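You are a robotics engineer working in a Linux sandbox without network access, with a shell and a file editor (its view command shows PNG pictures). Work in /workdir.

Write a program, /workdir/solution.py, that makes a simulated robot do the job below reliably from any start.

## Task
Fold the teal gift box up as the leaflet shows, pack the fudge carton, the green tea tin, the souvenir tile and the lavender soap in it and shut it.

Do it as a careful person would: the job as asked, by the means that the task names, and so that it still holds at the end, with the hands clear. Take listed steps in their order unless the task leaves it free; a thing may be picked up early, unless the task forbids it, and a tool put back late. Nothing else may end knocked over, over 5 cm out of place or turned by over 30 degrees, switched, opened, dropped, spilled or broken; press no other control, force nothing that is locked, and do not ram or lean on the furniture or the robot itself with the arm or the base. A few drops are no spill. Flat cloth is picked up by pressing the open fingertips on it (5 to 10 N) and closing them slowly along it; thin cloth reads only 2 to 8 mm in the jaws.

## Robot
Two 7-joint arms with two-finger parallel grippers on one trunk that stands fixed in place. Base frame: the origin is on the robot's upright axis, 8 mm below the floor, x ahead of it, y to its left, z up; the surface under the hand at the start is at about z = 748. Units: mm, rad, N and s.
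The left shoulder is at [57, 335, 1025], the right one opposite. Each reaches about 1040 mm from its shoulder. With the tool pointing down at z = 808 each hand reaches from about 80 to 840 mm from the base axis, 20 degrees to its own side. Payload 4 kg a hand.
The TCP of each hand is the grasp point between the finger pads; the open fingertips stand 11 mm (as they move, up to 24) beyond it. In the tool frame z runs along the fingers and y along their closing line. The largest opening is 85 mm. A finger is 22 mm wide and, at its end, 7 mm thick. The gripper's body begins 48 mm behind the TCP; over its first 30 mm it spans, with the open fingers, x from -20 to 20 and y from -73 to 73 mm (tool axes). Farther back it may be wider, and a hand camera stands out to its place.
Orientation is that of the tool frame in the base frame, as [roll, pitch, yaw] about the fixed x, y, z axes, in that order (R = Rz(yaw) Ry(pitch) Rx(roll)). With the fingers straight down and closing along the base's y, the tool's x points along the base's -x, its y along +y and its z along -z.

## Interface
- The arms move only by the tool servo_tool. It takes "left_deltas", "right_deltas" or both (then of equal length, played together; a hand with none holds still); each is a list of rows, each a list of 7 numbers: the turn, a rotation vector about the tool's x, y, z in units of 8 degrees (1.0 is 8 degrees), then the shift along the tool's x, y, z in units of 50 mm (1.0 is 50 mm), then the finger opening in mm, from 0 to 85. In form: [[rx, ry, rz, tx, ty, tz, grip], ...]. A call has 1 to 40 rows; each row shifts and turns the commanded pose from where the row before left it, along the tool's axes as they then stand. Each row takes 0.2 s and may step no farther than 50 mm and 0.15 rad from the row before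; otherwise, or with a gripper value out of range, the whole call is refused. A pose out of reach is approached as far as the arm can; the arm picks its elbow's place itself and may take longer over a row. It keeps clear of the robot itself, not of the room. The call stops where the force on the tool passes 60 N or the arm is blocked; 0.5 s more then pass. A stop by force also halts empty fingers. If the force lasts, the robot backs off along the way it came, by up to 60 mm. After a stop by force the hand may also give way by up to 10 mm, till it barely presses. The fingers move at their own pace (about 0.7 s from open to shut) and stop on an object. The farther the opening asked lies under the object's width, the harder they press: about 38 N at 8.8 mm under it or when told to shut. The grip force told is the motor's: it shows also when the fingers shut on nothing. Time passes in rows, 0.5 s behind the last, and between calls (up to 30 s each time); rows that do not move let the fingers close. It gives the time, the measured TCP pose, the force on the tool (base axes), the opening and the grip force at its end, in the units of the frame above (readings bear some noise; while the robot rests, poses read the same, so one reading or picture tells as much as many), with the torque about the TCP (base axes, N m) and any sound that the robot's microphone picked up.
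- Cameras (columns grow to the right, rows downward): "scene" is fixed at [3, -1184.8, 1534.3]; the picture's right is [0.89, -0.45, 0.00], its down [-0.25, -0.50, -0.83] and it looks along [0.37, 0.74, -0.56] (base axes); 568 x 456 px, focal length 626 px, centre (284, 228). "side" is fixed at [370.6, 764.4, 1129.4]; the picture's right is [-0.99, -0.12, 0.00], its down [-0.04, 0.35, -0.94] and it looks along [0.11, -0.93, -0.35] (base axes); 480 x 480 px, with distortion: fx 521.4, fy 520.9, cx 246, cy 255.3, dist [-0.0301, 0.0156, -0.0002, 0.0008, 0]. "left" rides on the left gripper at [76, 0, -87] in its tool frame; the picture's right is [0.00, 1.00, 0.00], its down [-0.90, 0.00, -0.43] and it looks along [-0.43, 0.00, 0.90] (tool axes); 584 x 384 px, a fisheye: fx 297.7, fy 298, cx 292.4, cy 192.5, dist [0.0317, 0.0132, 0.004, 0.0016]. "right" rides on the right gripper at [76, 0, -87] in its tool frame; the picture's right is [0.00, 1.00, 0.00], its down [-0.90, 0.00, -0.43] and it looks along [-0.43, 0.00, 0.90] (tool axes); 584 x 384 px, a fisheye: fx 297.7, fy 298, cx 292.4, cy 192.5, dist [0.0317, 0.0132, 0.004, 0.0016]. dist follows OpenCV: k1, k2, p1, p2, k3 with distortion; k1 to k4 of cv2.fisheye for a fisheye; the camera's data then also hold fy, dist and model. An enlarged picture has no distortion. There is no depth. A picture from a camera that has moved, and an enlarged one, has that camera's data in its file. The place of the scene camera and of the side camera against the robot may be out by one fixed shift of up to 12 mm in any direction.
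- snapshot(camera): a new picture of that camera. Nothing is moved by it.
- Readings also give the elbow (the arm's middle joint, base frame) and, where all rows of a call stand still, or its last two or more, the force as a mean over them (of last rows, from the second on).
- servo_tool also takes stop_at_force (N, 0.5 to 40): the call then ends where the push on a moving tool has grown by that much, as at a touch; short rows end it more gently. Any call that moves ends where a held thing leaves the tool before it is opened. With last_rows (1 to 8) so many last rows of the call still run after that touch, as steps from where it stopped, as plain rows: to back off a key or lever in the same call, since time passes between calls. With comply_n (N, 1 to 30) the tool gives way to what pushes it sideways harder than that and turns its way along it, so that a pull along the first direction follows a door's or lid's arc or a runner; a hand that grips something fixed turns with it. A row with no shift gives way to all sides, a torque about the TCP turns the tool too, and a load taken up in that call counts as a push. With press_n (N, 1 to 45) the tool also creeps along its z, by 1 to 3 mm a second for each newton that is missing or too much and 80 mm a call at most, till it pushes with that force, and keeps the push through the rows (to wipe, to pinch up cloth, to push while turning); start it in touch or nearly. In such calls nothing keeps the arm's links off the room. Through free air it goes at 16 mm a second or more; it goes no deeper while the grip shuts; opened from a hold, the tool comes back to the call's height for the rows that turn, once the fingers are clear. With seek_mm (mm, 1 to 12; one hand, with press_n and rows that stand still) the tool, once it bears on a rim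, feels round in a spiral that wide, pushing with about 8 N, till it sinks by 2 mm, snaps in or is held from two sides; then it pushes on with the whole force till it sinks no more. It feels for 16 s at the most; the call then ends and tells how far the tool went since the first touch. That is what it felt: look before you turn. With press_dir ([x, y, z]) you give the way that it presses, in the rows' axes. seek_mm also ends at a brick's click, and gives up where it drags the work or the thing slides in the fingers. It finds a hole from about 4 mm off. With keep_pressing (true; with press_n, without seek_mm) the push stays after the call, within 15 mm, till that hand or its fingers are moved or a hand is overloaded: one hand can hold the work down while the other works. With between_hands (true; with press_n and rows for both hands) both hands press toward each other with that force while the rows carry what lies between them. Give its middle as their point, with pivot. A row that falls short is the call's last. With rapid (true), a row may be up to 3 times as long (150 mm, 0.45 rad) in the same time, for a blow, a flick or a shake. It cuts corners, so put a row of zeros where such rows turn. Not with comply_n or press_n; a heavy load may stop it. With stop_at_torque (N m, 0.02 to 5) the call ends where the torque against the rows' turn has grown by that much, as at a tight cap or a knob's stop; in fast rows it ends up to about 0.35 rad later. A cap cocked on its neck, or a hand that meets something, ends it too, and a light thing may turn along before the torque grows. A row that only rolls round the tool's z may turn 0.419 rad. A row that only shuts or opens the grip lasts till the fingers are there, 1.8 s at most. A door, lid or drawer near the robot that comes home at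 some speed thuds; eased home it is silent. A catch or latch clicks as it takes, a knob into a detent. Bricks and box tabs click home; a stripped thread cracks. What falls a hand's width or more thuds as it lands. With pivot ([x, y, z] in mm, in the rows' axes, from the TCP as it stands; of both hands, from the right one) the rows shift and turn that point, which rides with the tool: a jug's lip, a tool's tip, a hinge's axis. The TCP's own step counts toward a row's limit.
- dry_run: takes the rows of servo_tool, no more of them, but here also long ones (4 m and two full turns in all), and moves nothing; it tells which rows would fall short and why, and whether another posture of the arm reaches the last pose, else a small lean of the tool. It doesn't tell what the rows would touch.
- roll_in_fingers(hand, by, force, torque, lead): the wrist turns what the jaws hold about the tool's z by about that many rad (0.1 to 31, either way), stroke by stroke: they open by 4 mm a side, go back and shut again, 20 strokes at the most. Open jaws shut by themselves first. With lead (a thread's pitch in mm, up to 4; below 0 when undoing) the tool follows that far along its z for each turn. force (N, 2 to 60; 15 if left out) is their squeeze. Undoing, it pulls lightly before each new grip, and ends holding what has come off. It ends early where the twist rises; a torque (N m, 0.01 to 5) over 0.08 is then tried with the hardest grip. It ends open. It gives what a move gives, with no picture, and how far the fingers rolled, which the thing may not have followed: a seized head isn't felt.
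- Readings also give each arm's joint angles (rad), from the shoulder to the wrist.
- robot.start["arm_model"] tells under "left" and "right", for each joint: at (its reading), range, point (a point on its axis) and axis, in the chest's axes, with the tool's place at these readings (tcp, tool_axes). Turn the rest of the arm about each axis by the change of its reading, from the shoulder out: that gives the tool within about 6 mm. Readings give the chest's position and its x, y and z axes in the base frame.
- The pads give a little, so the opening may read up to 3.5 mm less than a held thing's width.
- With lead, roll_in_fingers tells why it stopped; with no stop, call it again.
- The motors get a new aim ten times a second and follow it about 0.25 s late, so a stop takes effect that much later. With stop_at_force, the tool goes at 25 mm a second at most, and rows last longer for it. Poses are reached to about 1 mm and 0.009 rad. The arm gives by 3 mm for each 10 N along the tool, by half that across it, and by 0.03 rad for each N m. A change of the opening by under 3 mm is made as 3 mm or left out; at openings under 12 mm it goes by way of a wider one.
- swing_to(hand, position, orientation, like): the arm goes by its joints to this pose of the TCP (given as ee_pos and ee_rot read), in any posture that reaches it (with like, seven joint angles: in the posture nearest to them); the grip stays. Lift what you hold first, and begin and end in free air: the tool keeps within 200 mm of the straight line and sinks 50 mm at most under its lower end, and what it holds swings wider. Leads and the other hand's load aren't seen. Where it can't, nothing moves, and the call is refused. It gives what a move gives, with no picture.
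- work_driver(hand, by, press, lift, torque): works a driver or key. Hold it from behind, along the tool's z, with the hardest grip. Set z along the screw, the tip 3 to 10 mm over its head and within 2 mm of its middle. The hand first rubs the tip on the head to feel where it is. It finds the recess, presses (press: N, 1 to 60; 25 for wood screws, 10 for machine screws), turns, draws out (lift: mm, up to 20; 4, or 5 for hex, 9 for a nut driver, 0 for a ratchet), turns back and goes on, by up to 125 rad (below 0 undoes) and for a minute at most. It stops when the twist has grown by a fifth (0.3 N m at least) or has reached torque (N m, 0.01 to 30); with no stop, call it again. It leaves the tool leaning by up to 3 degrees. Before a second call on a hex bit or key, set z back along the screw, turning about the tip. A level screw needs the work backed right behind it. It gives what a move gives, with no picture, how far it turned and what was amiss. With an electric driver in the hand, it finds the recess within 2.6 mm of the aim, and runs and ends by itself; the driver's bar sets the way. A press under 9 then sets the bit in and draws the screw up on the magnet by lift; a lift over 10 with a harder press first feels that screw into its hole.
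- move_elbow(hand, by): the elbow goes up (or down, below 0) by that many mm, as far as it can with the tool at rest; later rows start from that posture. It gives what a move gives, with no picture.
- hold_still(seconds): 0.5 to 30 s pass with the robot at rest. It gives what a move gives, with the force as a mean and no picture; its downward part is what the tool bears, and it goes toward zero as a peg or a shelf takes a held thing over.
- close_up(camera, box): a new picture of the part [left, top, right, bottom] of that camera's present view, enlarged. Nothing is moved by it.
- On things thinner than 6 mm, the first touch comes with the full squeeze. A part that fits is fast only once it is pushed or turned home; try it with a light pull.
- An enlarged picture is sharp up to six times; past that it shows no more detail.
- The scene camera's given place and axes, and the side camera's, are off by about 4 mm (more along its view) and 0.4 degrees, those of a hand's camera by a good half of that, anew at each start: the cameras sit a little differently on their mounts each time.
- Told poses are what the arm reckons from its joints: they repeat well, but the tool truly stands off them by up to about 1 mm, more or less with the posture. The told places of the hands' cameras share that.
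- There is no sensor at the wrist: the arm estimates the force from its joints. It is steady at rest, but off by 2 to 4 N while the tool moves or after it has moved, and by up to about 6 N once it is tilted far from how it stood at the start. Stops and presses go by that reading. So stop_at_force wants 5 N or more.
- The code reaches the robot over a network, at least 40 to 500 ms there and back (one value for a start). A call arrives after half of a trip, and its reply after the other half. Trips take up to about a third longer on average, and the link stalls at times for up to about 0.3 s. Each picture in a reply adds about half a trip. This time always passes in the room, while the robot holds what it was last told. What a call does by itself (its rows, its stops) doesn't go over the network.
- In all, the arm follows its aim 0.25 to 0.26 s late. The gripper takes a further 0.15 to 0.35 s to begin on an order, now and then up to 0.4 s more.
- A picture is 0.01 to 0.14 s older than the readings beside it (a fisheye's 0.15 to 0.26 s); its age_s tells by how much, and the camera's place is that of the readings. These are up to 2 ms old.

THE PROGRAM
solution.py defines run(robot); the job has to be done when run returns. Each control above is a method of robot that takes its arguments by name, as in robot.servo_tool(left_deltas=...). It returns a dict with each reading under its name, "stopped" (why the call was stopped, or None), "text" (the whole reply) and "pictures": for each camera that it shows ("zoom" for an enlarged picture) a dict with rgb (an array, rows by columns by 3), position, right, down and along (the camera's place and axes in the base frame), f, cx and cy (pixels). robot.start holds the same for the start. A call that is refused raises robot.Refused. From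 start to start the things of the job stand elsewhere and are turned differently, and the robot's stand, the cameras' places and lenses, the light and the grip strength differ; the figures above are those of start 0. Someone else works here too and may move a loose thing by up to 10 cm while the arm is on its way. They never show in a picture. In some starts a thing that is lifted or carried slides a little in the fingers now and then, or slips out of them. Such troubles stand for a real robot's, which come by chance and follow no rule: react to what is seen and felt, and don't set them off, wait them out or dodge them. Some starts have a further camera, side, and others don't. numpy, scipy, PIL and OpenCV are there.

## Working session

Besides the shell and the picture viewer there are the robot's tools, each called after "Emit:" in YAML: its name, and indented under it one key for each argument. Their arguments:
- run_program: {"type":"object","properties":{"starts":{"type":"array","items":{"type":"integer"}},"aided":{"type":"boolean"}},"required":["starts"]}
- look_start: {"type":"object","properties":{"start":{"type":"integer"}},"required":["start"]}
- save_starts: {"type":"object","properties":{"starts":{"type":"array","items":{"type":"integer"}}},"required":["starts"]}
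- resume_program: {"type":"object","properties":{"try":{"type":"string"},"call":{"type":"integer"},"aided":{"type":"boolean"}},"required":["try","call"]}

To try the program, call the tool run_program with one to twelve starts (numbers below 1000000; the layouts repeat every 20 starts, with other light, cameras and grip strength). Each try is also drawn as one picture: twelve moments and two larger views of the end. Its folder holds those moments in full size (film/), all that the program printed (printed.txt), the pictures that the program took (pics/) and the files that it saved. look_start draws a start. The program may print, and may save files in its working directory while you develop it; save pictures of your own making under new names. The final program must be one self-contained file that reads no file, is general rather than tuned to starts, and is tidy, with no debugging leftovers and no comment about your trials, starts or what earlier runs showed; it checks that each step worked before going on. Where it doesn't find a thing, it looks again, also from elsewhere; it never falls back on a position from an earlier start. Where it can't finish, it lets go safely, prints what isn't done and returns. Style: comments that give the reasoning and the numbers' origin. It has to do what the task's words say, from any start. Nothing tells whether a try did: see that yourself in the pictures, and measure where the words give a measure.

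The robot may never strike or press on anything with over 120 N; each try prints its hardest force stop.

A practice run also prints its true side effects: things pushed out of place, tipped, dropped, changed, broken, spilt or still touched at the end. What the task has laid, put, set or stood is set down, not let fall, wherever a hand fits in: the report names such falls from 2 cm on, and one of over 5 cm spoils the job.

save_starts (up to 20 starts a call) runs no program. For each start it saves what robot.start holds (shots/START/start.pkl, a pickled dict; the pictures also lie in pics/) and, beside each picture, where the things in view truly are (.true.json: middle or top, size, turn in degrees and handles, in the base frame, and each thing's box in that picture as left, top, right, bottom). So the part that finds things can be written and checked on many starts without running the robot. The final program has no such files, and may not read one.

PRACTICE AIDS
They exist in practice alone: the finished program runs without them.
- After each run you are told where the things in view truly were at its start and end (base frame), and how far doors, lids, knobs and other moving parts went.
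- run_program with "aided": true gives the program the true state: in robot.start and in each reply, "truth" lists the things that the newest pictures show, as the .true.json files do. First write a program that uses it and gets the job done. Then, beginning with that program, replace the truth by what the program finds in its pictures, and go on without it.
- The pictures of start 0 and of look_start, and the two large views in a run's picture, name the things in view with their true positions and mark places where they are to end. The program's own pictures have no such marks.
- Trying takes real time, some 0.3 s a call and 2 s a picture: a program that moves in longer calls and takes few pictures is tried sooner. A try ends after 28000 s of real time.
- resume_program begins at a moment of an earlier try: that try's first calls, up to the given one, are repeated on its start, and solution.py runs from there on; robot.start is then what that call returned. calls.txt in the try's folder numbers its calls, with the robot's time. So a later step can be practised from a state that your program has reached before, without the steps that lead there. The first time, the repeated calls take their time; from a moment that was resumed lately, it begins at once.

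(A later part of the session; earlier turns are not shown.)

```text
truly, parts that move: teal gift box front wall turns from 90 (shut) to 0 (open) degrees: -0 at the start, -0 to 90.5 on the way, 89.5 at the end; teal gift box wall top turns from 90 (shut) to 0 (open) degrees: -0 at the start, -0 to 97.9 on the way, 92.6 at the end; teal gift box inner wall turns from 90 (shut) to 0 (open) degrees: -0 at the start, -3.4 to 102.2 on the way, 86.6 at the end; teal gift box right front ear turns from 90 (shut) to 0 (open) degrees: -0 at the start, -37.5 to 144 on the way, 89.6 at the end; teal gift box left front ear turns from 90 (shut) to 0 (open) degrees: -0 at the start, -28.1 to 146.3 on the way, 89.6 at the end; teal gift box right side turns from 90 (shut) to 0 (open) degrees: 0 at the start, 0 to 149.2 on the way, 89.6 at the end; teal gift box left side turns from 90 (shut) to 0 (open) degrees: 0 at the start, 0 to 147 on the way, 89.5 at the end; teal gift box lid flap turns from 90 (shut) to 0 (open) degrees: 0 at the start, -1.7 to 110.5 on the way, 86.4 at the end
The box is folded, packed and shut.

start 333: the program ran to its end; ended at 740 s after 280 calls; force stops 0; side effects: none; picture: runs/044_start333/film.png
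truly, at the start (base frame, mm): teal gift box middle [528.0, 107.0, 746.0], turned -151.0 degrees; fudge carton middle [534.0, 494.0, 754.0], turned 170.0 degrees; teal gift box inside top [529.0, 105.0, 747.0], turned -151.0 degrees; green tea tin middle [624.0, 361.0, 755.0], turned -37.0 degrees; souvenir tile middle [386.0, 372.0, 752.0], turned 112.0 degrees; lavender soap middle [490.0, -253.0, 754.0], turned 162.0 degrees; teal gift box right side middle [424.0, 49.0, 746.0], turned to 0.0 degrees (shut 90.0, open 0.0); teal gift box right back ear middle [479.0, -49.0, 746.0], turned to 0.0 degrees (shut 90.0, open 0.0); teal gift box right front ear middle [370.0, 148.0, 746.0], turned to -0.0 degrees (shut 90.0, open 0.0); teal gift box inner wall middle [443.0, 260.0, 746.0], turned to -0.0 degrees (shut 90.0, open 0.0); teal gift box wall top middle [458.0, 234.0, 746.0], turned to -0.0 degrees (shut 90.0, open 0.0); teal gift box left front ear middle [578.0, 263.0, 746.0], turned to -0.0 degrees (shut 90.0, open 0.0); teal gift box front wall middle [473.0, 207.0, 746.0], turned to -0.0 degrees (shut 90.0, open 0.0); teal gift box back wall middle [584.0, 7.0, 746.0], turned to -0.0 degrees (shut 90.0, open 0.0); teal gift box right lid wing middle [543.0, -144.0, 746.0], turned to 0.0 degrees (shut 90.0, open 0.0); teal gift box lid middle [636.0, -89.0, 746.0], turned to 0.0 degrees (shut 90.0, open 0.0)
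truly, at the end (base frame, mm): teal gift box middle [474.0, 67.0, 746.0], turned 180.0 degrees; fudge carton middle [436.0, 91.0, 757.0], turned 90.0 degrees; teal gift box inside top [474.0, 65.0, 747.0], turned 180.0 degrees; green tea tin middle [505.0, 100.0, 758.0], turned -90.0 degrees; souvenir tile middle [441.0, 17.0, 755.0], turned 90.0 degrees; lavender soap middle [508.0, 35.0, 757.0], turned -89.0 degrees; teal gift box wall top middle [474.0, 150.0, 801.0], turned to 93.9 degrees (shut 90.0, open 0.0); teal gift box front wall middle [474.0, 154.0, 773.0], turned to 89.5 degrees (shut 90.0, open 0.0); teal gift box right front ear middle [411.0, 150.0, 773.0], turned to 89.6 degrees (shut 90.0, open 0.0); teal gift box inner wall middle [474.0, 146.0, 773.0], turned to 85.3 degrees (shut 90.0, open 0.0); teal gift box lid flap middle [474.0, 142.0, 775.0], turned to 86.8 degrees (shut 90.0, open 0.0); teal gift box left front ear middle [536.0, 150.0, 773.0], turned to 89.6 degrees (shut 90.0, open 0.0); teal gift box lid middle [474.0, 60.0, 800.0], turned to 93.0 degrees (shut 90.0, open 0.0); teal gift box right lid wing middle [388.0, 63.0, 778.0], turned to 94.6 degrees (shut 90.0, open 0.0); teal gift box right side middle [382.0, 67.0, 773.0], turned to 89.7 degrees (shut 90.0, open 0.0); teal gift box left lid wing middle [559.0, 63.0, 778.0], turned to 95.4 degrees (shut 90.0, open 0.0)
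truly, parts that move: teal gift box right side turns from 90 (shut) to 0 (open) degrees: 0 at the start, 0 to 147.1 on the way, 89.7 at the end; teal gift box right back ear turns from 90 (shut) to 0 (open) degrees: 0 at the start, -28.5 to 146.2 on the way, 89.5 at the end; teal gift box right front ear turns from 90 (shut) to 0 (open) degrees: -0 at the start, -28.6 to 148.1 on the way, 89.6 at the end; teal gift box inner wall turns from 90 (shut) to 0 (open) degrees: -0 at the start, -3.6 to 100.6 on the way, 85.3 at the end; teal gift box wall top turns from 90 (shut) to 0 (open) degrees: -0 at the start, -0 to 98.3 on the way, 93.9 at the end; teal gift box left front ear turns from 90 (shut) to 0 (open) degrees: -0 at the start, -46.7 to 145.7 on the way, 89.6 at the end; teal gift box front wall turns from 90 (shut) to 0 (open) degrees: -0 at the start, -0 to 90.5 on the way, 89.5 at the end; teal gift box back wall turns from 90 (shut) to 0 (open) degrees: -0 at the start, -0.2 to 90.5 on the way, 87.8 at the end
The box is folded, packed and shut.

start 334: the program ran to its end; ended at 680 s after 281 calls; force stops 0; side effects: none; picture: runs/044_start334/film.png
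truly, at the start (base frame, mm): teal gift box middle [502.0, 91.0, 740.0], turned -172.0 degrees; fudge carton middle [403.0, 400.0, 749.0], turned -157.0 degrees; teal gift box inside top [502.0, 89.0, 742.0], turned -172.0 degrees; green tea tin middle [716.0, 328.0, 749.0], turned 24.0 degrees; souvenir tile middle [363.0, 250.0, 747.0], turned 101.0 degrees; lavender soap middle [436.0, -417.0, 749.0], turned 169.0 degrees; teal gift box lid middle [533.0, -130.0, 740.0], turned to 0.0 degrees (shut 90.0, open 0.0); teal gift box back wall middle [518.0, -22.0, 740.0], turned to -0.0 degrees (shut 90.0, open 0.0); teal gift box left lid wing middle [641.0, -118.0, 740.0], turned to 0.0 degrees (shut 90.0, open 0.0); teal gift box right lid wing middle [426.0, -149.0, 740.0], turned to 0.0 degrees (shut 90.0, open 0.0); teal gift box lid flap middle [548.0, -233.0, 740.0], turned to 0.0 degrees (shut 90.0, open 0.0); teal gift box left back ear middle [636.0, -4.0, 740.0], turned to 0.0 degrees (shut 90.0, open 0.0); teal gift box right back ear middle [400.0, -37.0, 740.0], turned to 0.0 degrees (shut 90.0, open 0.0); teal gift box inner wall middle [478.0, 265.0, 740.0], turned to -0.0 degrees (shut 90.0, open 0.0); teal gift box wall top middle [482.0, 235.0, 740.0], turned to -0.0 degrees (shut 90.0, open 0.0); gift box leaflet middle [808.0, -43.0, 871.0], turned -87.0 degrees
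truly, at the end (base frame, mm): teal gift box middle [487.0, 78.0, 740.0], turned 180.0 degrees; fudge carton middle [451.0, 104.0, 752.0], turned 90.0 degrees; teal gift box inside top [487.0, 76.0, 742.0], turned 180.0 degrees; green tea tin middle [519.0, 112.0, 752.0], turned -31.0 degrees; souvenir tile middle [455.0, 31.0, 750.0], turned 0.0 degrees; lavender soap middle [523.0, 45.0, 752.0], turned -90.0 degrees; teal gift box wall top middle [488.0, 162.0, 795.0], turned to 93.4 degrees (shut 90.0, open 0.0); teal gift box right front ear middle [425.0, 162.0, 768.0], turned to 89.6 degrees (shut 90.0, open 0.0); teal gift box front wall middle [488.0, 165.0, 768.0], turned to 89.5 degrees (shut 90.0, open 0.0); teal gift box inner wall middle [488.0, 158.0, 768.0], turned to 85.9 degrees (shut 90.0, open 0.0); teal gift box lid flap middle [488.0, 153.0, 771.0], turned to 87.0 degrees (shut 90.0, open 0.0); teal gift box left front ear middle [550.0, 161.0, 768.0], turned to 89.6 degrees (shut 90.0, open 0.0); teal gift box lid middle [487.0, 71.0, 794.0], turned to 92.8 degrees (shut 90.0, open 0.0); teal gift box right lid wing middle [402.0, 75.0, 773.0], turned to 94.2 degrees (shut 90.0, open 0.0); teal gift box right side middle [396.0, 79.0, 768.0], turned to 89.6 degrees (shut 90.0, open 0.0); teal gift box left lid wing middle [572.0, 74.0, 773.0], turned to 96.1 degrees (shut 90.0, open 0.0)
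truly, parts that move: teal gift box lid turns from 90 (shut) to 0 (open) degrees: 0 at the start, -1.1 to 92.8 on the way, 92.8 at the end; teal gift box back wall turns from 90 (shut) to 0 (open) degrees: -0 at the start, -0.1 to 90.5 on the way, 87.7 at the end; teal gift box left lid wing turns from 90 (shut) to 0 (open) degrees: 0 at the start, 0 to 162.9 on the way, 96.1 at the end; teal gift box right lid wing turns from 90 (shut) to 0 (open) degrees: 0 at the start, 0 to 159.6 on the way, 94.2 at the end; teal gift box lid flap turns from 90 (shut) to 0 (open) degrees: 0 at the start, -1.7 to 113.5 on the way, 87 at the end; teal gift box left back ear turns from 90 (shut) to 0 (open) degrees: 0 at the start, -38.6 to 144.4 on the way, 89.5 at the end; teal gift box right back ear turns from 90 (shut) to 0 (open) degrees: 0 at the start, -29 to 144.6 on the way, 89.5 at the end; teal gift box inner wall turns from 90 (shut) to 0 (open) degrees: -0 at the start, -3.1 to 100.5 on the way, 85.9 at the end
The box is folded, packed and shut.

start 335: the program ran to its end; ended at 671 s after 293 calls; force stops 0; side effects: none; picture: runs/044_start335/film.png
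truly, at the start (base frame, mm): teal gift box middle [399.0, 256.0, 738.0], turned 170.0 degrees; fudge carton middle [590.0, 486.0, 746.0], turned 94.0 degrees; teal gift box inside top [398.0, 254.0, 739.0], turned 170.0 degrees; green tea tin middle [632.0, 257.0, 747.0], turned -122.0 degrees; souvenir tile middle [479.0, 566.0, 744.0], turned -71.0 degrees; lavender soap middle [495.0, -94.0, 746.0], turned -24.0 degrees; teal gift box lid middle [359.0, 36.0, 738.0], turned to -0.0 degrees (shut 90.0, open 0.0); teal gift box back wall middle [378.0, 143.0, 738.0], turned to -0.0 degrees (shut 90.0, open 0.0); teal gift box left lid wing middle [465.0, 13.0, 738.0], turned to 0.0 degrees (shut 90.0, open 0.0); teal gift box right lid wing middle [252.0, 52.0, 738.0], turned to 0.0 degrees (shut 90.0, open 0.0); teal gift box lid flap middle [340.0, -67.0, 738.0], turned to 0.0 degrees (shut 90.0, open 0.0); teal gift box left back ear middle [496.0, 124.0, 738.0], turned to 0.0 degrees (shut 90.0, open 0.0); teal gift box right back ear middle [262.0, 166.0, 738.0], turned to 0.0 degrees (shut 90.0, open 0.0); teal gift box left side middle [516.0, 234.0, 738.0], turned to -0.0 degrees (shut 90.0, open 0.0); teal gift box right side middle [281.0, 277.0, 738.0], turned to -0.0 degrees (shut 90.0, open 0.0); teal gift box inner wall middle [430.0, 428.0, 738.0], turned to -0.0 degrees (shut 90.0, open 0.0)
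truly, at the end (base frame, mm): teal gift box middle [486.0, 75.0, 738.0], turned -180.0 degrees; fudge carton middle [449.0, 99.0, 749.0], turned 90.0 degrees; teal gift box inside top [486.0, 73.0, 739.0], turned -180.0 degrees; green tea tin middle [518.0, 110.0, 750.0], turned -135.0 degrees; souvenir tile middle [454.0, 26.0, 747.0], turned -179.0 degrees; lavender soap middle [521.0, 41.0, 749.0], turned 90.0 degrees; teal gift box wall top middle [485.0, 158.0, 793.0], turned to 93.9 degrees (shut 90.0, open 0.0); teal gift box right front ear middle [423.0, 158.0, 766.0], turned to 89.6 degrees (shut 90.0, open 0.0); teal gift box front wall middle [485.0, 162.0, 766.0], turned to 89.5 degrees (shut 90.0, open 0.0); teal gift box inner wall middle [485.0, 155.0, 765.0], turned to 85.3 degrees (shut 90.0, open 0.0); teal gift box lid flap middle [485.0, 150.0, 768.0], turned to 86.7 degrees (shut 90.0, open 0.0); teal gift box left front ear middle [547.0, 159.0, 766.0], turned to 89.6 degrees (shut 90.0, open 0.0); teal gift box lid middle [486.0, 68.0, 792.0], turned to 93.1 degrees (shut 90.0, open 0.0); teal gift box right lid wing middle [400.0, 71.0, 770.0], turned to 94.7 degrees (shut 90.0, open 0.0); teal gift box right side middle [394.0, 75.0, 766.0], turned to 89.7 degrees (shut 90.0, open 0.0); teal gift box left lid wing middle [570.0, 71.0, 770.0], turned to 97.1 degrees (shut 90.0, open 0.0)
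truly, parts that move: teal gift box lid turns from 90 (shut) to 0 (open) degrees: -0 at the start, -1.1 to 93.1 on the way, 93.1 at the end; teal gift box back wall turns from 90 (shut) to 0 (open) degrees: -0 at the start, -0.1 to 90.5 on the way, 87.8 at the end; teal gift box left lid wing turns from 90 (shut) to 0 (open) degrees: 0 at the start, 0 to 165.1 on the way, 97.1 at the end; teal gift box right lid wing turns from 90 (shut) to 0 (open) degrees: 0 at the start, 0 to 160.7 on the way, 94.7 at the end; teal gift box lid flap turns from 90 (shut) to 0 (open) degrees: 0 at the start, -1.6 to 110.3 on the way, 86.7 at the end; teal gift box left back ear turns from 90 (shut) to 0 (open) degrees: 0 at the start, -28.6 to 144.2 on the way, 89.5 at the end; teal gift box right back ear turns from 90 (shut) to 0 (open) degrees: 0 at the start, -30.3 to 145.4 on the way, 89.5 at the end; teal gift box left side turns from 90 (shut) to 0 (open) degrees: -0 at the start, -0 to 147.1 on the way, 89.7 at the end
The box is folded, packed and shut.

start 336: the program ran to its end; ended at 793 s after 325 calls; force stops 0; side effects: none; picture: runs/044_start336/film.png
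truly, at the start (base frame, mm): teal gift box middle [632.0, 53.0, 737.0], turned 146.0 degrees; fudge carton middle [523.0, 370.0, 745.0], turned 115.0 degrees; teal gift box inside top [631.0, 51.0, 738.0], turned 146.0 degrees; green tea tin middle [504.0, 247.0, 746.0], turned 10.0 degrees; souvenir tile middle [622.0, 278.0, 743.0], turned -1.0 degrees; lavender soap middle [494.0, -403.0, 745.0], turned -145.0 degrees; teal gift box right front ear middle [598.0, 213.0, 737.0], turned to -0.0 degrees (shut 90.0, open 0.0); teal gift box right side middle [534.0, 120.0, 737.0], turned to 0.0 degrees (shut 90.0, open 0.0); teal gift box wall top middle [714.0, 172.0, 737.0], turned to -0.0 degrees (shut 90.0, open 0.0); teal gift box inner wall middle [732.0, 197.0, 737.0], turned to -0.0 degrees (shut 90.0, open 0.0); teal gift box front wall middle [697.0, 147.0, 737.0], turned to -0.0 degrees (shut 90.0, open 0.0); teal gift box right lid wing middle [414.0, -73.0, 737.0], turned to 0.0 degrees (shut 90.0, open 0.0); teal gift box lid middle [506.0, -131.0, 737.0], turned to 0.0 degrees (shut 90.0, open 0.0); teal gift box lid flap middle [447.0, -217.0, 737.0], turned to 0.0 degrees (shut 90.0, open 0.0); teal gift box back wall middle [567.0, -41.0, 737.0], turned to -0.0 degrees (shut 90.0, open 0.0); teal gift box right back ear middle [470.0, 27.0, 737.0], turned to 0.0 degrees (shut 90.0, open 0.0)
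truly, at the end (base frame, mm): teal gift box middle [523.0, 125.0, 737.0], turned -176.0 degrees; fudge carton middle [485.0, 148.0, 748.0], turned 94.0 degrees; teal gift box inside top [524.0, 124.0, 738.0], turned -176.0 degrees; green tea tin middle [553.0, 161.0, 749.0], turned -41.0 degrees; souvenir tile middle [494.0, 75.0, 746.0], turned -86.0 degrees; lavender soap middle [562.0, 95.0, 748.0], turned -86.0 degrees; teal gift box wall top middle [517.0, 209.0, 792.0], turned to 92.6 degrees (shut 90.0, open 0.0); teal gift box right front ear middle [455.0, 204.0, 765.0], turned to 89.6 degrees (shut 90.0, open 0.0); teal gift box front wall middle [517.0, 212.0, 765.0], turned to 89.5 degrees (shut 90.0, open 0.0); teal gift box inner wall middle [518.0, 205.0, 764.0], turned to 86.6 degrees (shut 90.0, open 0.0); teal gift box lid flap middle [518.0, 200.0, 766.0], turned to 86.5 degrees (shut 90.0, open 0.0); teal gift box left front ear middle [579.0, 213.0, 765.0], turned to 89.6 degrees (shut 90.0, open 0.0); teal gift box lid middle [524.0, 118.0, 790.0], turned to 93.3 degrees (shut 90.0, open 0.0); teal gift box right lid wing middle [439.0, 115.0, 769.0], turned to 94.3 degrees (shut 90.0, open 0.0); teal gift box right side middle [432.0, 118.0, 765.0], turned to 89.5 degrees (shut 90.0, open 0.0); teal gift box left lid wing middle [608.0, 128.0, 769.0], turned to 96.5 degrees (shut 90.0, open 0.0)
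truly, parts that move: teal gift box right front ear turns from 90 (shut) to 0 (open) degrees: -0 at the start, -42.1 to 144 on the way, 89.6 at the end; teal gift box right side turns from 90 (shut) to 0 (open) degrees: 0 at the start, -0.1 to 150.3 on the way, 89.5 at the end; teal gift box wall top turns from 90 (shut) to 0 (open) degrees: -0 at the start, -0 to 98.3 on the way, 92.6 at the end; teal gift box inner wall turns from 90 (shut) to 0 (open) degrees: -0 at the start, -3.2 to 109 on the way, 86.6 at the end; teal gift box front wall turns from 90 (shut) to 0 (open) degrees: -0 at the start, -0 to 90.5 on the way, 89.5 at the end; teal gift box right lid wing turns from 90 (shut) to 0 (open) degrees: 0 at the start, 0 to 159.7 on the way, 94.3 at the end; teal gift box lid turns from 90 (shut) to 0 (open) degrees: 0 at the start, -1.1 to 93.3 on the way, 93.3 at the end; teal gift box lid flap turns from 90 (shut) to 0 (open) degrees: 0 at the start, -1.3 to 112.4 on the way, 86.5 at the end
The box is folded, packed and shut.

start 337: the program ran to its end; ended at 760 s after 304 calls; force stops 0; side effects: none; picture: runs/044_start337/film.png
truly, at the start (base frame, mm): teal gift box middle [551.0, 85.0, 742.0], turned 142.0 degrees; fudge carton middle [595.0, 492.0, 750.0], turned 114.0 degrees; teal gift box inside top [550.0, 83.0, 743.0], turned 142.0 degrees; green tea tin middle [802.0, 356.0, 751.0], turned 13.0 degrees; souvenir tile middle [489.0, 305.0, 748.0], turned 106.0 degrees; lavender soap middle [523.0, -279.0, 750.0], turned -90.0 degrees; teal gift box right lid wing middle [326.0, -28.0, 742.0], turned to 0.0 degrees (shut 90.0, open 0.0); teal gift box lid middle [414.0, -91.0, 742.0], turned to 0.0 degrees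 (shut 90.0, open 0.0); teal gift box right back ear middle [388.0, 69.0, 742.0], turned to 0.0 degrees (shut 90.0, open 0.0); teal gift box back wall middle [481.0, -5.0, 742.0], turned to -0.0 degrees (shut 90.0, open 0.0); teal gift box lid flap middle [350.0, -174.0, 742.0], turned to 0.0 degrees (shut 90.0, open 0.0); teal gift box right front ear middle [526.0, 247.0, 742.0], turned to -0.0 degrees (shut 90.0, open 0.0); teal gift box left lid wing middle [497.0, -161.0, 742.0], turned to 0.0 degrees (shut 90.0, open 0.0); teal gift box right side middle [457.0, 158.0, 742.0], turned to 0.0 degrees (shut 90.0, open 0.0); teal gift box left back ear middle [576.0, -77.0, 742.0], turned to 0.0 degrees (shut 90.0, open 0.0); teal gift box inner wall middle [659.0, 223.0, 742.0], turned to -0.0 degrees (shut 90.0, open 0.0)
truly, at the end (base frame, mm): teal gift box middle [489.0, 73.0, 742.0], turned -179.0 degrees; fudge carton middle [452.0, 94.0, 753.0], turned 91.0 degrees; teal gift box inside top [489.0, 71.0, 743.0], turned -179.0 degrees; green tea tin middle [520.0, 105.0, 754.0], turned -90.0 degrees; souvenir tile middle [458.0, 22.0, 751.0], turned 2.0 degrees; lavender soap middle [526.0, 38.0, 753.0], turned -88.0 degrees; teal gift box wall top middle [487.0, 156.0, 797.0], turned to 92.5 degrees (shut 90.0, open 0.0); teal gift box right front ear middle [424.0, 155.0, 770.0], turned to 89.6 degrees (shut 90.0, open 0.0); teal gift box front wall middle [487.0, 160.0, 770.0], turned to 89.5 degrees (shut 90.0, open 0.0); teal gift box inner wall middle [487.0, 153.0, 770.0], turned to 86.7 degrees (shut 90.0, open 0.0); teal gift box lid flap middle [487.0, 148.0, 770.0], turned to 86.4 degrees (shut 90.0, open 0.0); teal gift box left front ear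 middle [549.0, 158.0, 770.0], turned to 89.6 degrees (shut 90.0, open 0.0); teal gift box lid middle [489.0, 66.0, 795.0], turned to 93.4 degrees (shut 90.0, open 0.0); teal gift box right lid wing middle [403.0, 67.0, 774.0], turned to 92.0 degrees (shut 90.0, open 0.0); teal gift box right side middle [397.0, 71.0, 770.0], turned to 89.8 degrees (shut 90.0, open 0.0); teal gift box left lid wing middle [573.0, 71.0, 774.0], turned to 96.9 degrees (shut 90.0, open 0.0)
truly, parts that move: teal gift box right lid wing turns from 90 (shut) to 0 (open) degrees: 0 at the start, 0 to 155.7 on the way, 92 at the end; teal gift box lid turns from 90 (shut) to 0 (open) degrees: 0 at the start, -1 to 93.4 on the way, 93.4 at the end; teal gift box right back ear turns from 90 (shut) to 0 (open) degrees: 0 at the start, -43.5 to 148 on the way, 89.5 at the end; teal gift box back wall turns from 90 (shut) to 0 (open) degrees: -0 at the start, -0 to 90.5 on the way, 87.8 at the end; teal gift box lid flap turns from 90 (shut) to 0 (open) degrees: 0 at the start, -1.2 to 111.8 on the way, 86.4 at the end; teal gift box right front ear turns from 90 (shut) to 0 (open) degrees: -0 at the start, -43.5 to 145.9 on the way, 89.6 at the end; teal gift box left lid wing turns from 90 (shut) to 0 (open) degrees: 0 at the start, 0 to 165.6 on the way, 96.9 at the end; teal gift box right side turns from 90 (shut) to 0 (open) degrees: 0 at the start, 0 to 150.6 on the way, 89.8 at the end
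The box is folded, packed and shut.

start 338: the program ran to its end; ended at 647 s after 273 calls; force stops 0; side effects: none; picture: runs/044_start338/film.png
truly, at the start (base frame, mm): teal gift box middle [386.0, 95.0, 751.0], turned -174.0 degrees; fudge carton middle [380.0, 390.0, 759.0], turned 46.0 degrees; teal gift box inside top [386.0, 94.0, 752.0], turned -174.0 degrees; green tea tin middle [701.0, 274.0, 760.0], turned 19.0 degrees; souvenir tile middle [500.0, 375.0, 757.0], turned -131.0 degrees; lavender soap middle [566.0, -347.0, 759.0], turned 133.0 degrees; teal gift box left front ear middle [493.0, 220.0, 751.0], turned to -0.0 degrees (shut 90.0, open 0.0); teal gift box inner wall middle [368.0, 270.0, 751.0], turned to -0.0 degrees (shut 90.0, open 0.0); teal gift box wall top middle [371.0, 240.0, 751.0], turned to -0.0 degrees (shut 90.0, open 0.0); teal gift box front wall middle [374.0, 209.0, 751.0], turned to -0.0 degrees (shut 90.0, open 0.0); teal gift box back wall middle [398.0, -18.0, 751.0], turned to -0.0 degrees (shut 90.0, open 0.0); teal gift box right back ear middle [279.0, -29.0, 751.0], turned to 0.0 degrees (shut 90.0, open 0.0); teal gift box lid middle [409.0, -127.0, 751.0], turned to 0.0 degrees (shut 90.0, open 0.0); teal gift box left back ear middle [516.0, -4.0, 751.0], turned to 0.0 degrees (shut 90.0, open 0.0); teal gift box right side middle [267.0, 83.0, 751.0], turned to -0.0 degrees (shut 90.0, open 0.0); teal gift box right lid wing middle [302.0, -141.0, 751.0], turned to 0.0 degrees (shut 90.0, open 0.0)
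truly, at the end (base frame, mm): teal gift box middle [487.0, 80.0, 751.0], turned 177.0 degrees; fudge carton middle [452.0, 103.0, 762.0], turned -93.0 degrees; teal gift box inside top [487.0, 78.0, 752.0], turned 177.0 degrees; green tea tin middle [521.0, 110.0, 763.0], turned -138.0 degrees; souvenir tile middle [451.0, 33.0, 760.0], turned 177.0 degrees; lavender soap middle [520.0, 45.0, 762.0], turned -93.0 degrees; teal gift box wall top middle [491.0, 163.0, 806.0], turned to 91.6 degrees (shut 90.0, open 0.0); teal gift box right front ear middle [429.0, 166.0, 778.0], turned to 89.6 degrees (shut 90.0, open 0.0); teal gift box front wall middle [491.0, 166.0, 778.0], turned to 89.5 degrees (shut 90.0, open 0.0); teal gift box inner wall middle [491.0, 159.0, 778.0], turned to 87.7 degrees (shut 90.0, open 0.0); teal gift box lid flap middle [491.0, 155.0, 780.0], turned to 86.7 degrees (shut 90.0, open 0.0); teal gift box left front ear middle [553.0, 160.0, 778.0], turned to 89.6 degrees (shut 90.0, open 0.0); teal gift box lid middle [486.0, 73.0, 804.0], turned to 93.1 degrees (shut 90.0, open 0.0); teal gift box right lid wing middle [401.0, 80.0, 783.0], turned to 93.0 degrees (shut 90.0, open 0.0); teal gift box right side middle [395.0, 85.0, 778.0], turned to 89.4 degrees (shut 90.0, open 0.0); teal gift box left lid wing middle [571.0, 71.0, 783.0], turned to 96.5 degrees (shut 90.0, open 0.0)
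truly, parts that move: teal gift box left front ear turns from 90 (shut) to 0 (open) degrees: -0 at the start, -36.7 to 143.4 on the way, 89.6 at the end; teal gift box inner wall turns from 90 (shut) to 0 (open) degrees: -0 at the start, -3.3 to 103.4 on the way, 87.7 at the end; teal gift box wall top turns from 90 (shut) to 0 (open) degrees: -0 at the start, -0 to 98.3 on the way, 91.6 at the end; teal gift box front wall turns from 90 (shut) to 0 (open) degrees: -0 at the start, -0 to 90.5 on the way, 89.5 at the end; teal gift box back wall turns from 90 (shut) to 0 (open) degrees: -0 at the start, -0 to 90.5 on the way, 87.8 at the end; teal gift box right back ear turns from 90 (shut) to 0 (open) degrees: 0 at the start, -33.3 to 145.4 on the way, 89.5 at the end; teal gift box lid turns from 90 (shut) to 0 (open) degrees: 0 at the start, -1.1 to 93.1 on the way, 93.1 at the end; teal gift box left back ear turns from 90 (shut) to 0 (open) degrees: 0 at the start, -36.7 to 144.3 on the way, 89.5 at the end
The box is folded, packed and shut.

start 339: the program ran to its end; ended at 653 s after 300 calls; force stops 0; side effects: none; picture: runs/044_start339/film.png
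truly, at the start (base frame, mm): teal gift box middle [664.0, -197.0, 741.0], turned 15.0 degrees; fudge carton middle [478.0, 366.0, 749.0], turned -177.0 degrees; teal gift box inside top [663.0, -196.0, 742.0], turned 15.0 degrees; green tea tin middle [769.0, 171.0, 750.0], turned -55.0 degrees; souvenir tile middle [743.0, 292.0, 747.0], turned -56.0 degrees; lavender soap middle [486.0, -446.0, 749.0], turned -77.0 degrees; teal gift box left side middle [549.0, -229.0, 741.0], turned to 0.0 degrees (shut 90.0, open 0.0); teal gift box left back ear middle [519.0, -121.0, 741.0], turned to 0.0 degrees (shut 90.0, open 0.0); teal gift box left front ear middle [579.0, -338.0, 741.0], turned to -0.0 degrees (shut 90.0, open 0.0); teal gift box lid flap middle [576.0, 118.0, 741.0], turned to 0.0 degrees (shut 90.0, open 0.0); teal gift box back wall middle [633.0, -87.0, 741.0], turned to -0.0 degrees (shut 90.0, open 0.0); teal gift box front wall middle [694.0, -308.0, 741.0], turned to -0.0 degrees (shut 90.0, open 0.0); teal gift box left lid wing middle [499.0, -8.0, 741.0], turned to 0.0 degrees (shut 90.0, open 0.0); teal gift box wall top middle [702.0, -337.0, 741.0], turned to -0.0 degrees (shut 90.0, open 0.0); teal gift box inner wall middle [710.0, -367.0, 741.0], turned to -0.0 degrees (shut 90.0, open 0.0); teal gift box lid middle [604.0, 18.0, 741.0], turned to 0.0 degrees (shut 90.0, open 0.0)
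truly, at the end (base frame, mm): teal gift box middle [503.0, -106.0, 741.0], turned 1.0 degrees; fudge carton middle [468.0, -130.0, 752.0], turned 91.0 degrees; teal gift box inside top [503.0, -104.0, 742.0], turned 1.0 degrees; green tea tin middle [535.0, -139.0, 753.0], turned -104.0 degrees; souvenir tile middle [470.0, -58.0, 750.0], turned -89.0 degrees; lavender soap middle [541.0, -72.0, 752.0], turned 90.0 degrees; teal gift box wall top middle [504.0, -189.0, 796.0], turned to 93.4 degrees (shut 90.0, open 0.0); teal gift box left front ear middle [442.0, -190.0, 768.0], turned to 89.6 degrees (shut 90.0, open 0.0); teal gift box front wall middle [504.0, -193.0, 768.0], turned to 89.5 degrees (shut 90.0, open 0.0); teal gift box inner wall middle [504.0, -185.0, 768.0], turned to 85.9 degrees (shut 90.0, open 0.0); teal gift box lid flap middle [504.0, -181.0, 770.0], turned to 86.7 degrees (shut 90.0, open 0.0); teal gift box right front ear middle [567.0, -188.0, 768.0], turned to 89.6 degrees (shut 90.0, open 0.0); teal gift box lid middle [503.0, -99.0, 794.0], turned to 93.1 degrees (shut 90.0, open 0.0); teal gift box left lid wing middle [418.0, -103.0, 773.0], turned to 95.1 degrees (shut 90.0, open 0.0); teal gift box left side middle [412.0, -107.0, 768.0], turned to 89.6 degrees (shut 90.0, open 0.0); teal gift box right lid wing middle [588.0, -101.0, 773.0], turned to 96.3 degrees (shut 90.0, open 0.0)
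truly, parts that move: teal gift box left side turns from 90 (shut) to 0 (open) degrees: 0 at the start, -0.1 to 148.8 on the way, 89.6 at the end; teal gift box left back ear turns from 90 (shut) to 0 (open) degrees: 0 at the start, -35.9 to 144.9 on the way, 89.5 at the end; teal gift box left front ear turns from 90 (shut) to 0 (open) degrees: -0 at the start, -35.9 to 145.9 on the way, 89.6 at the end; teal gift box lid flap turns from 90 (shut) to 0 (open) degrees: 0 at the start, -1.6 to 112.4 on the way, 86.7 at the end; teal gift box back wall turns from 90 (shut) to 0 (open) degrees: -0 at the start, -0 to 90.5 on the way, 87.8 at the end; teal gift box front wall turns from 90 (shut) to 0 (open) degrees: -0 at the start, -0 to 90.5 on the way, 89.5 at the end; teal gift box left lid wing turns from 90 (shut) to 0 (open) degrees: 0 at the start, 0 to 161.5 on the way, 95.1 at the end; teal gift box wall top turns from 90 (shut) to 0 (open) degrees: -0 at the start, -0 to 98.3 on the way, 93.4 at the end
The box is folded, packed and shut.
```

```bash
cd /workdir && cmp solution.py solution_043.py && echo same && python3 -m py_compile solution.py && wc -l solution.py && grep -n "open(\|pickle\|np.load\|imread\|truth" solution.py | head; ls runs | tail -5
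```

```text
same
1524 solution.py
044_start335
044_start336
044_start337
044_start338
044_start339
```

View /workdir/runs/044_start339/film.png

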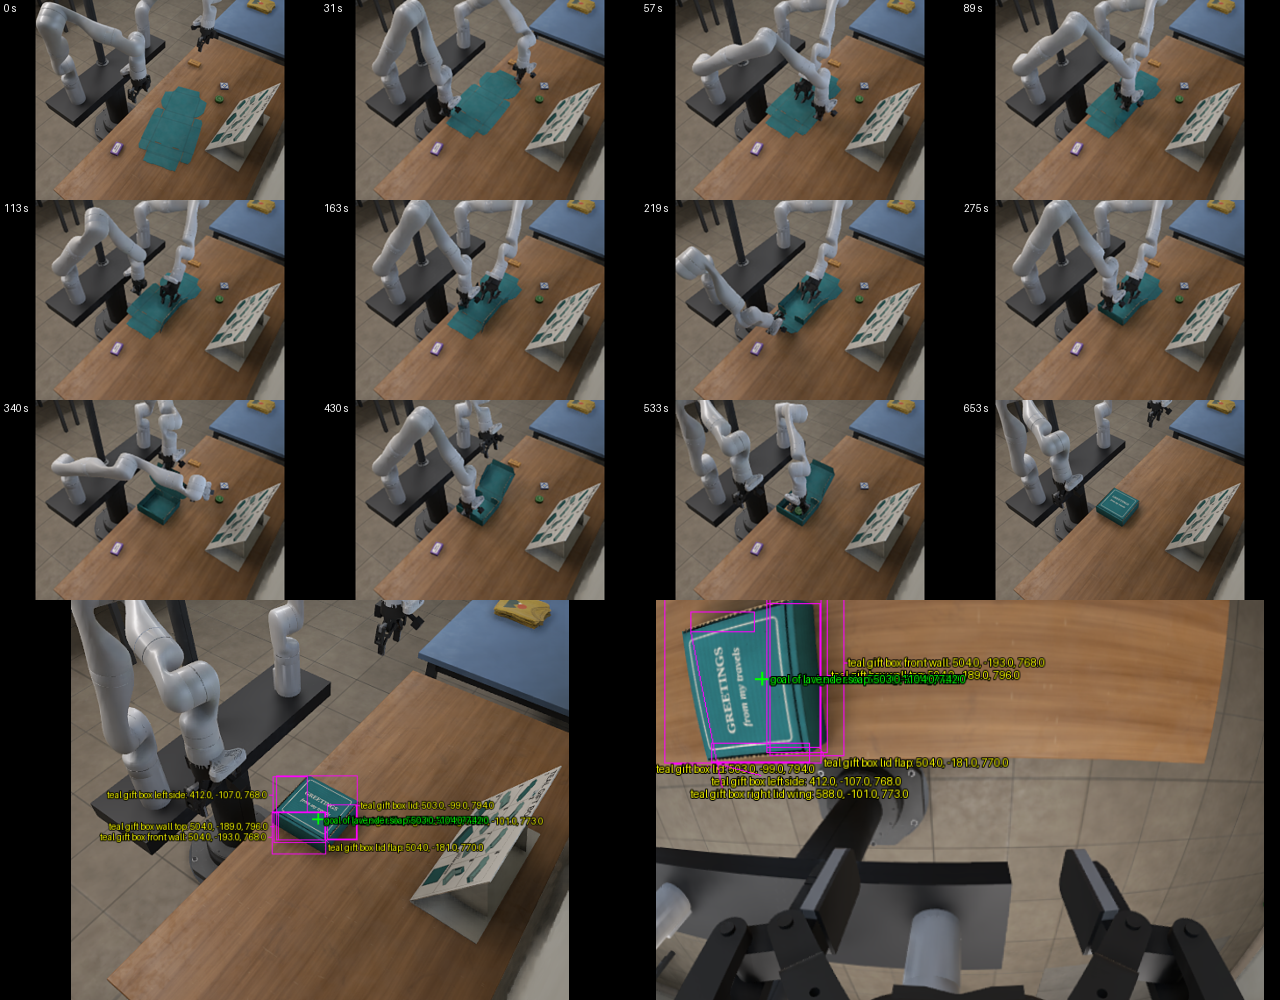

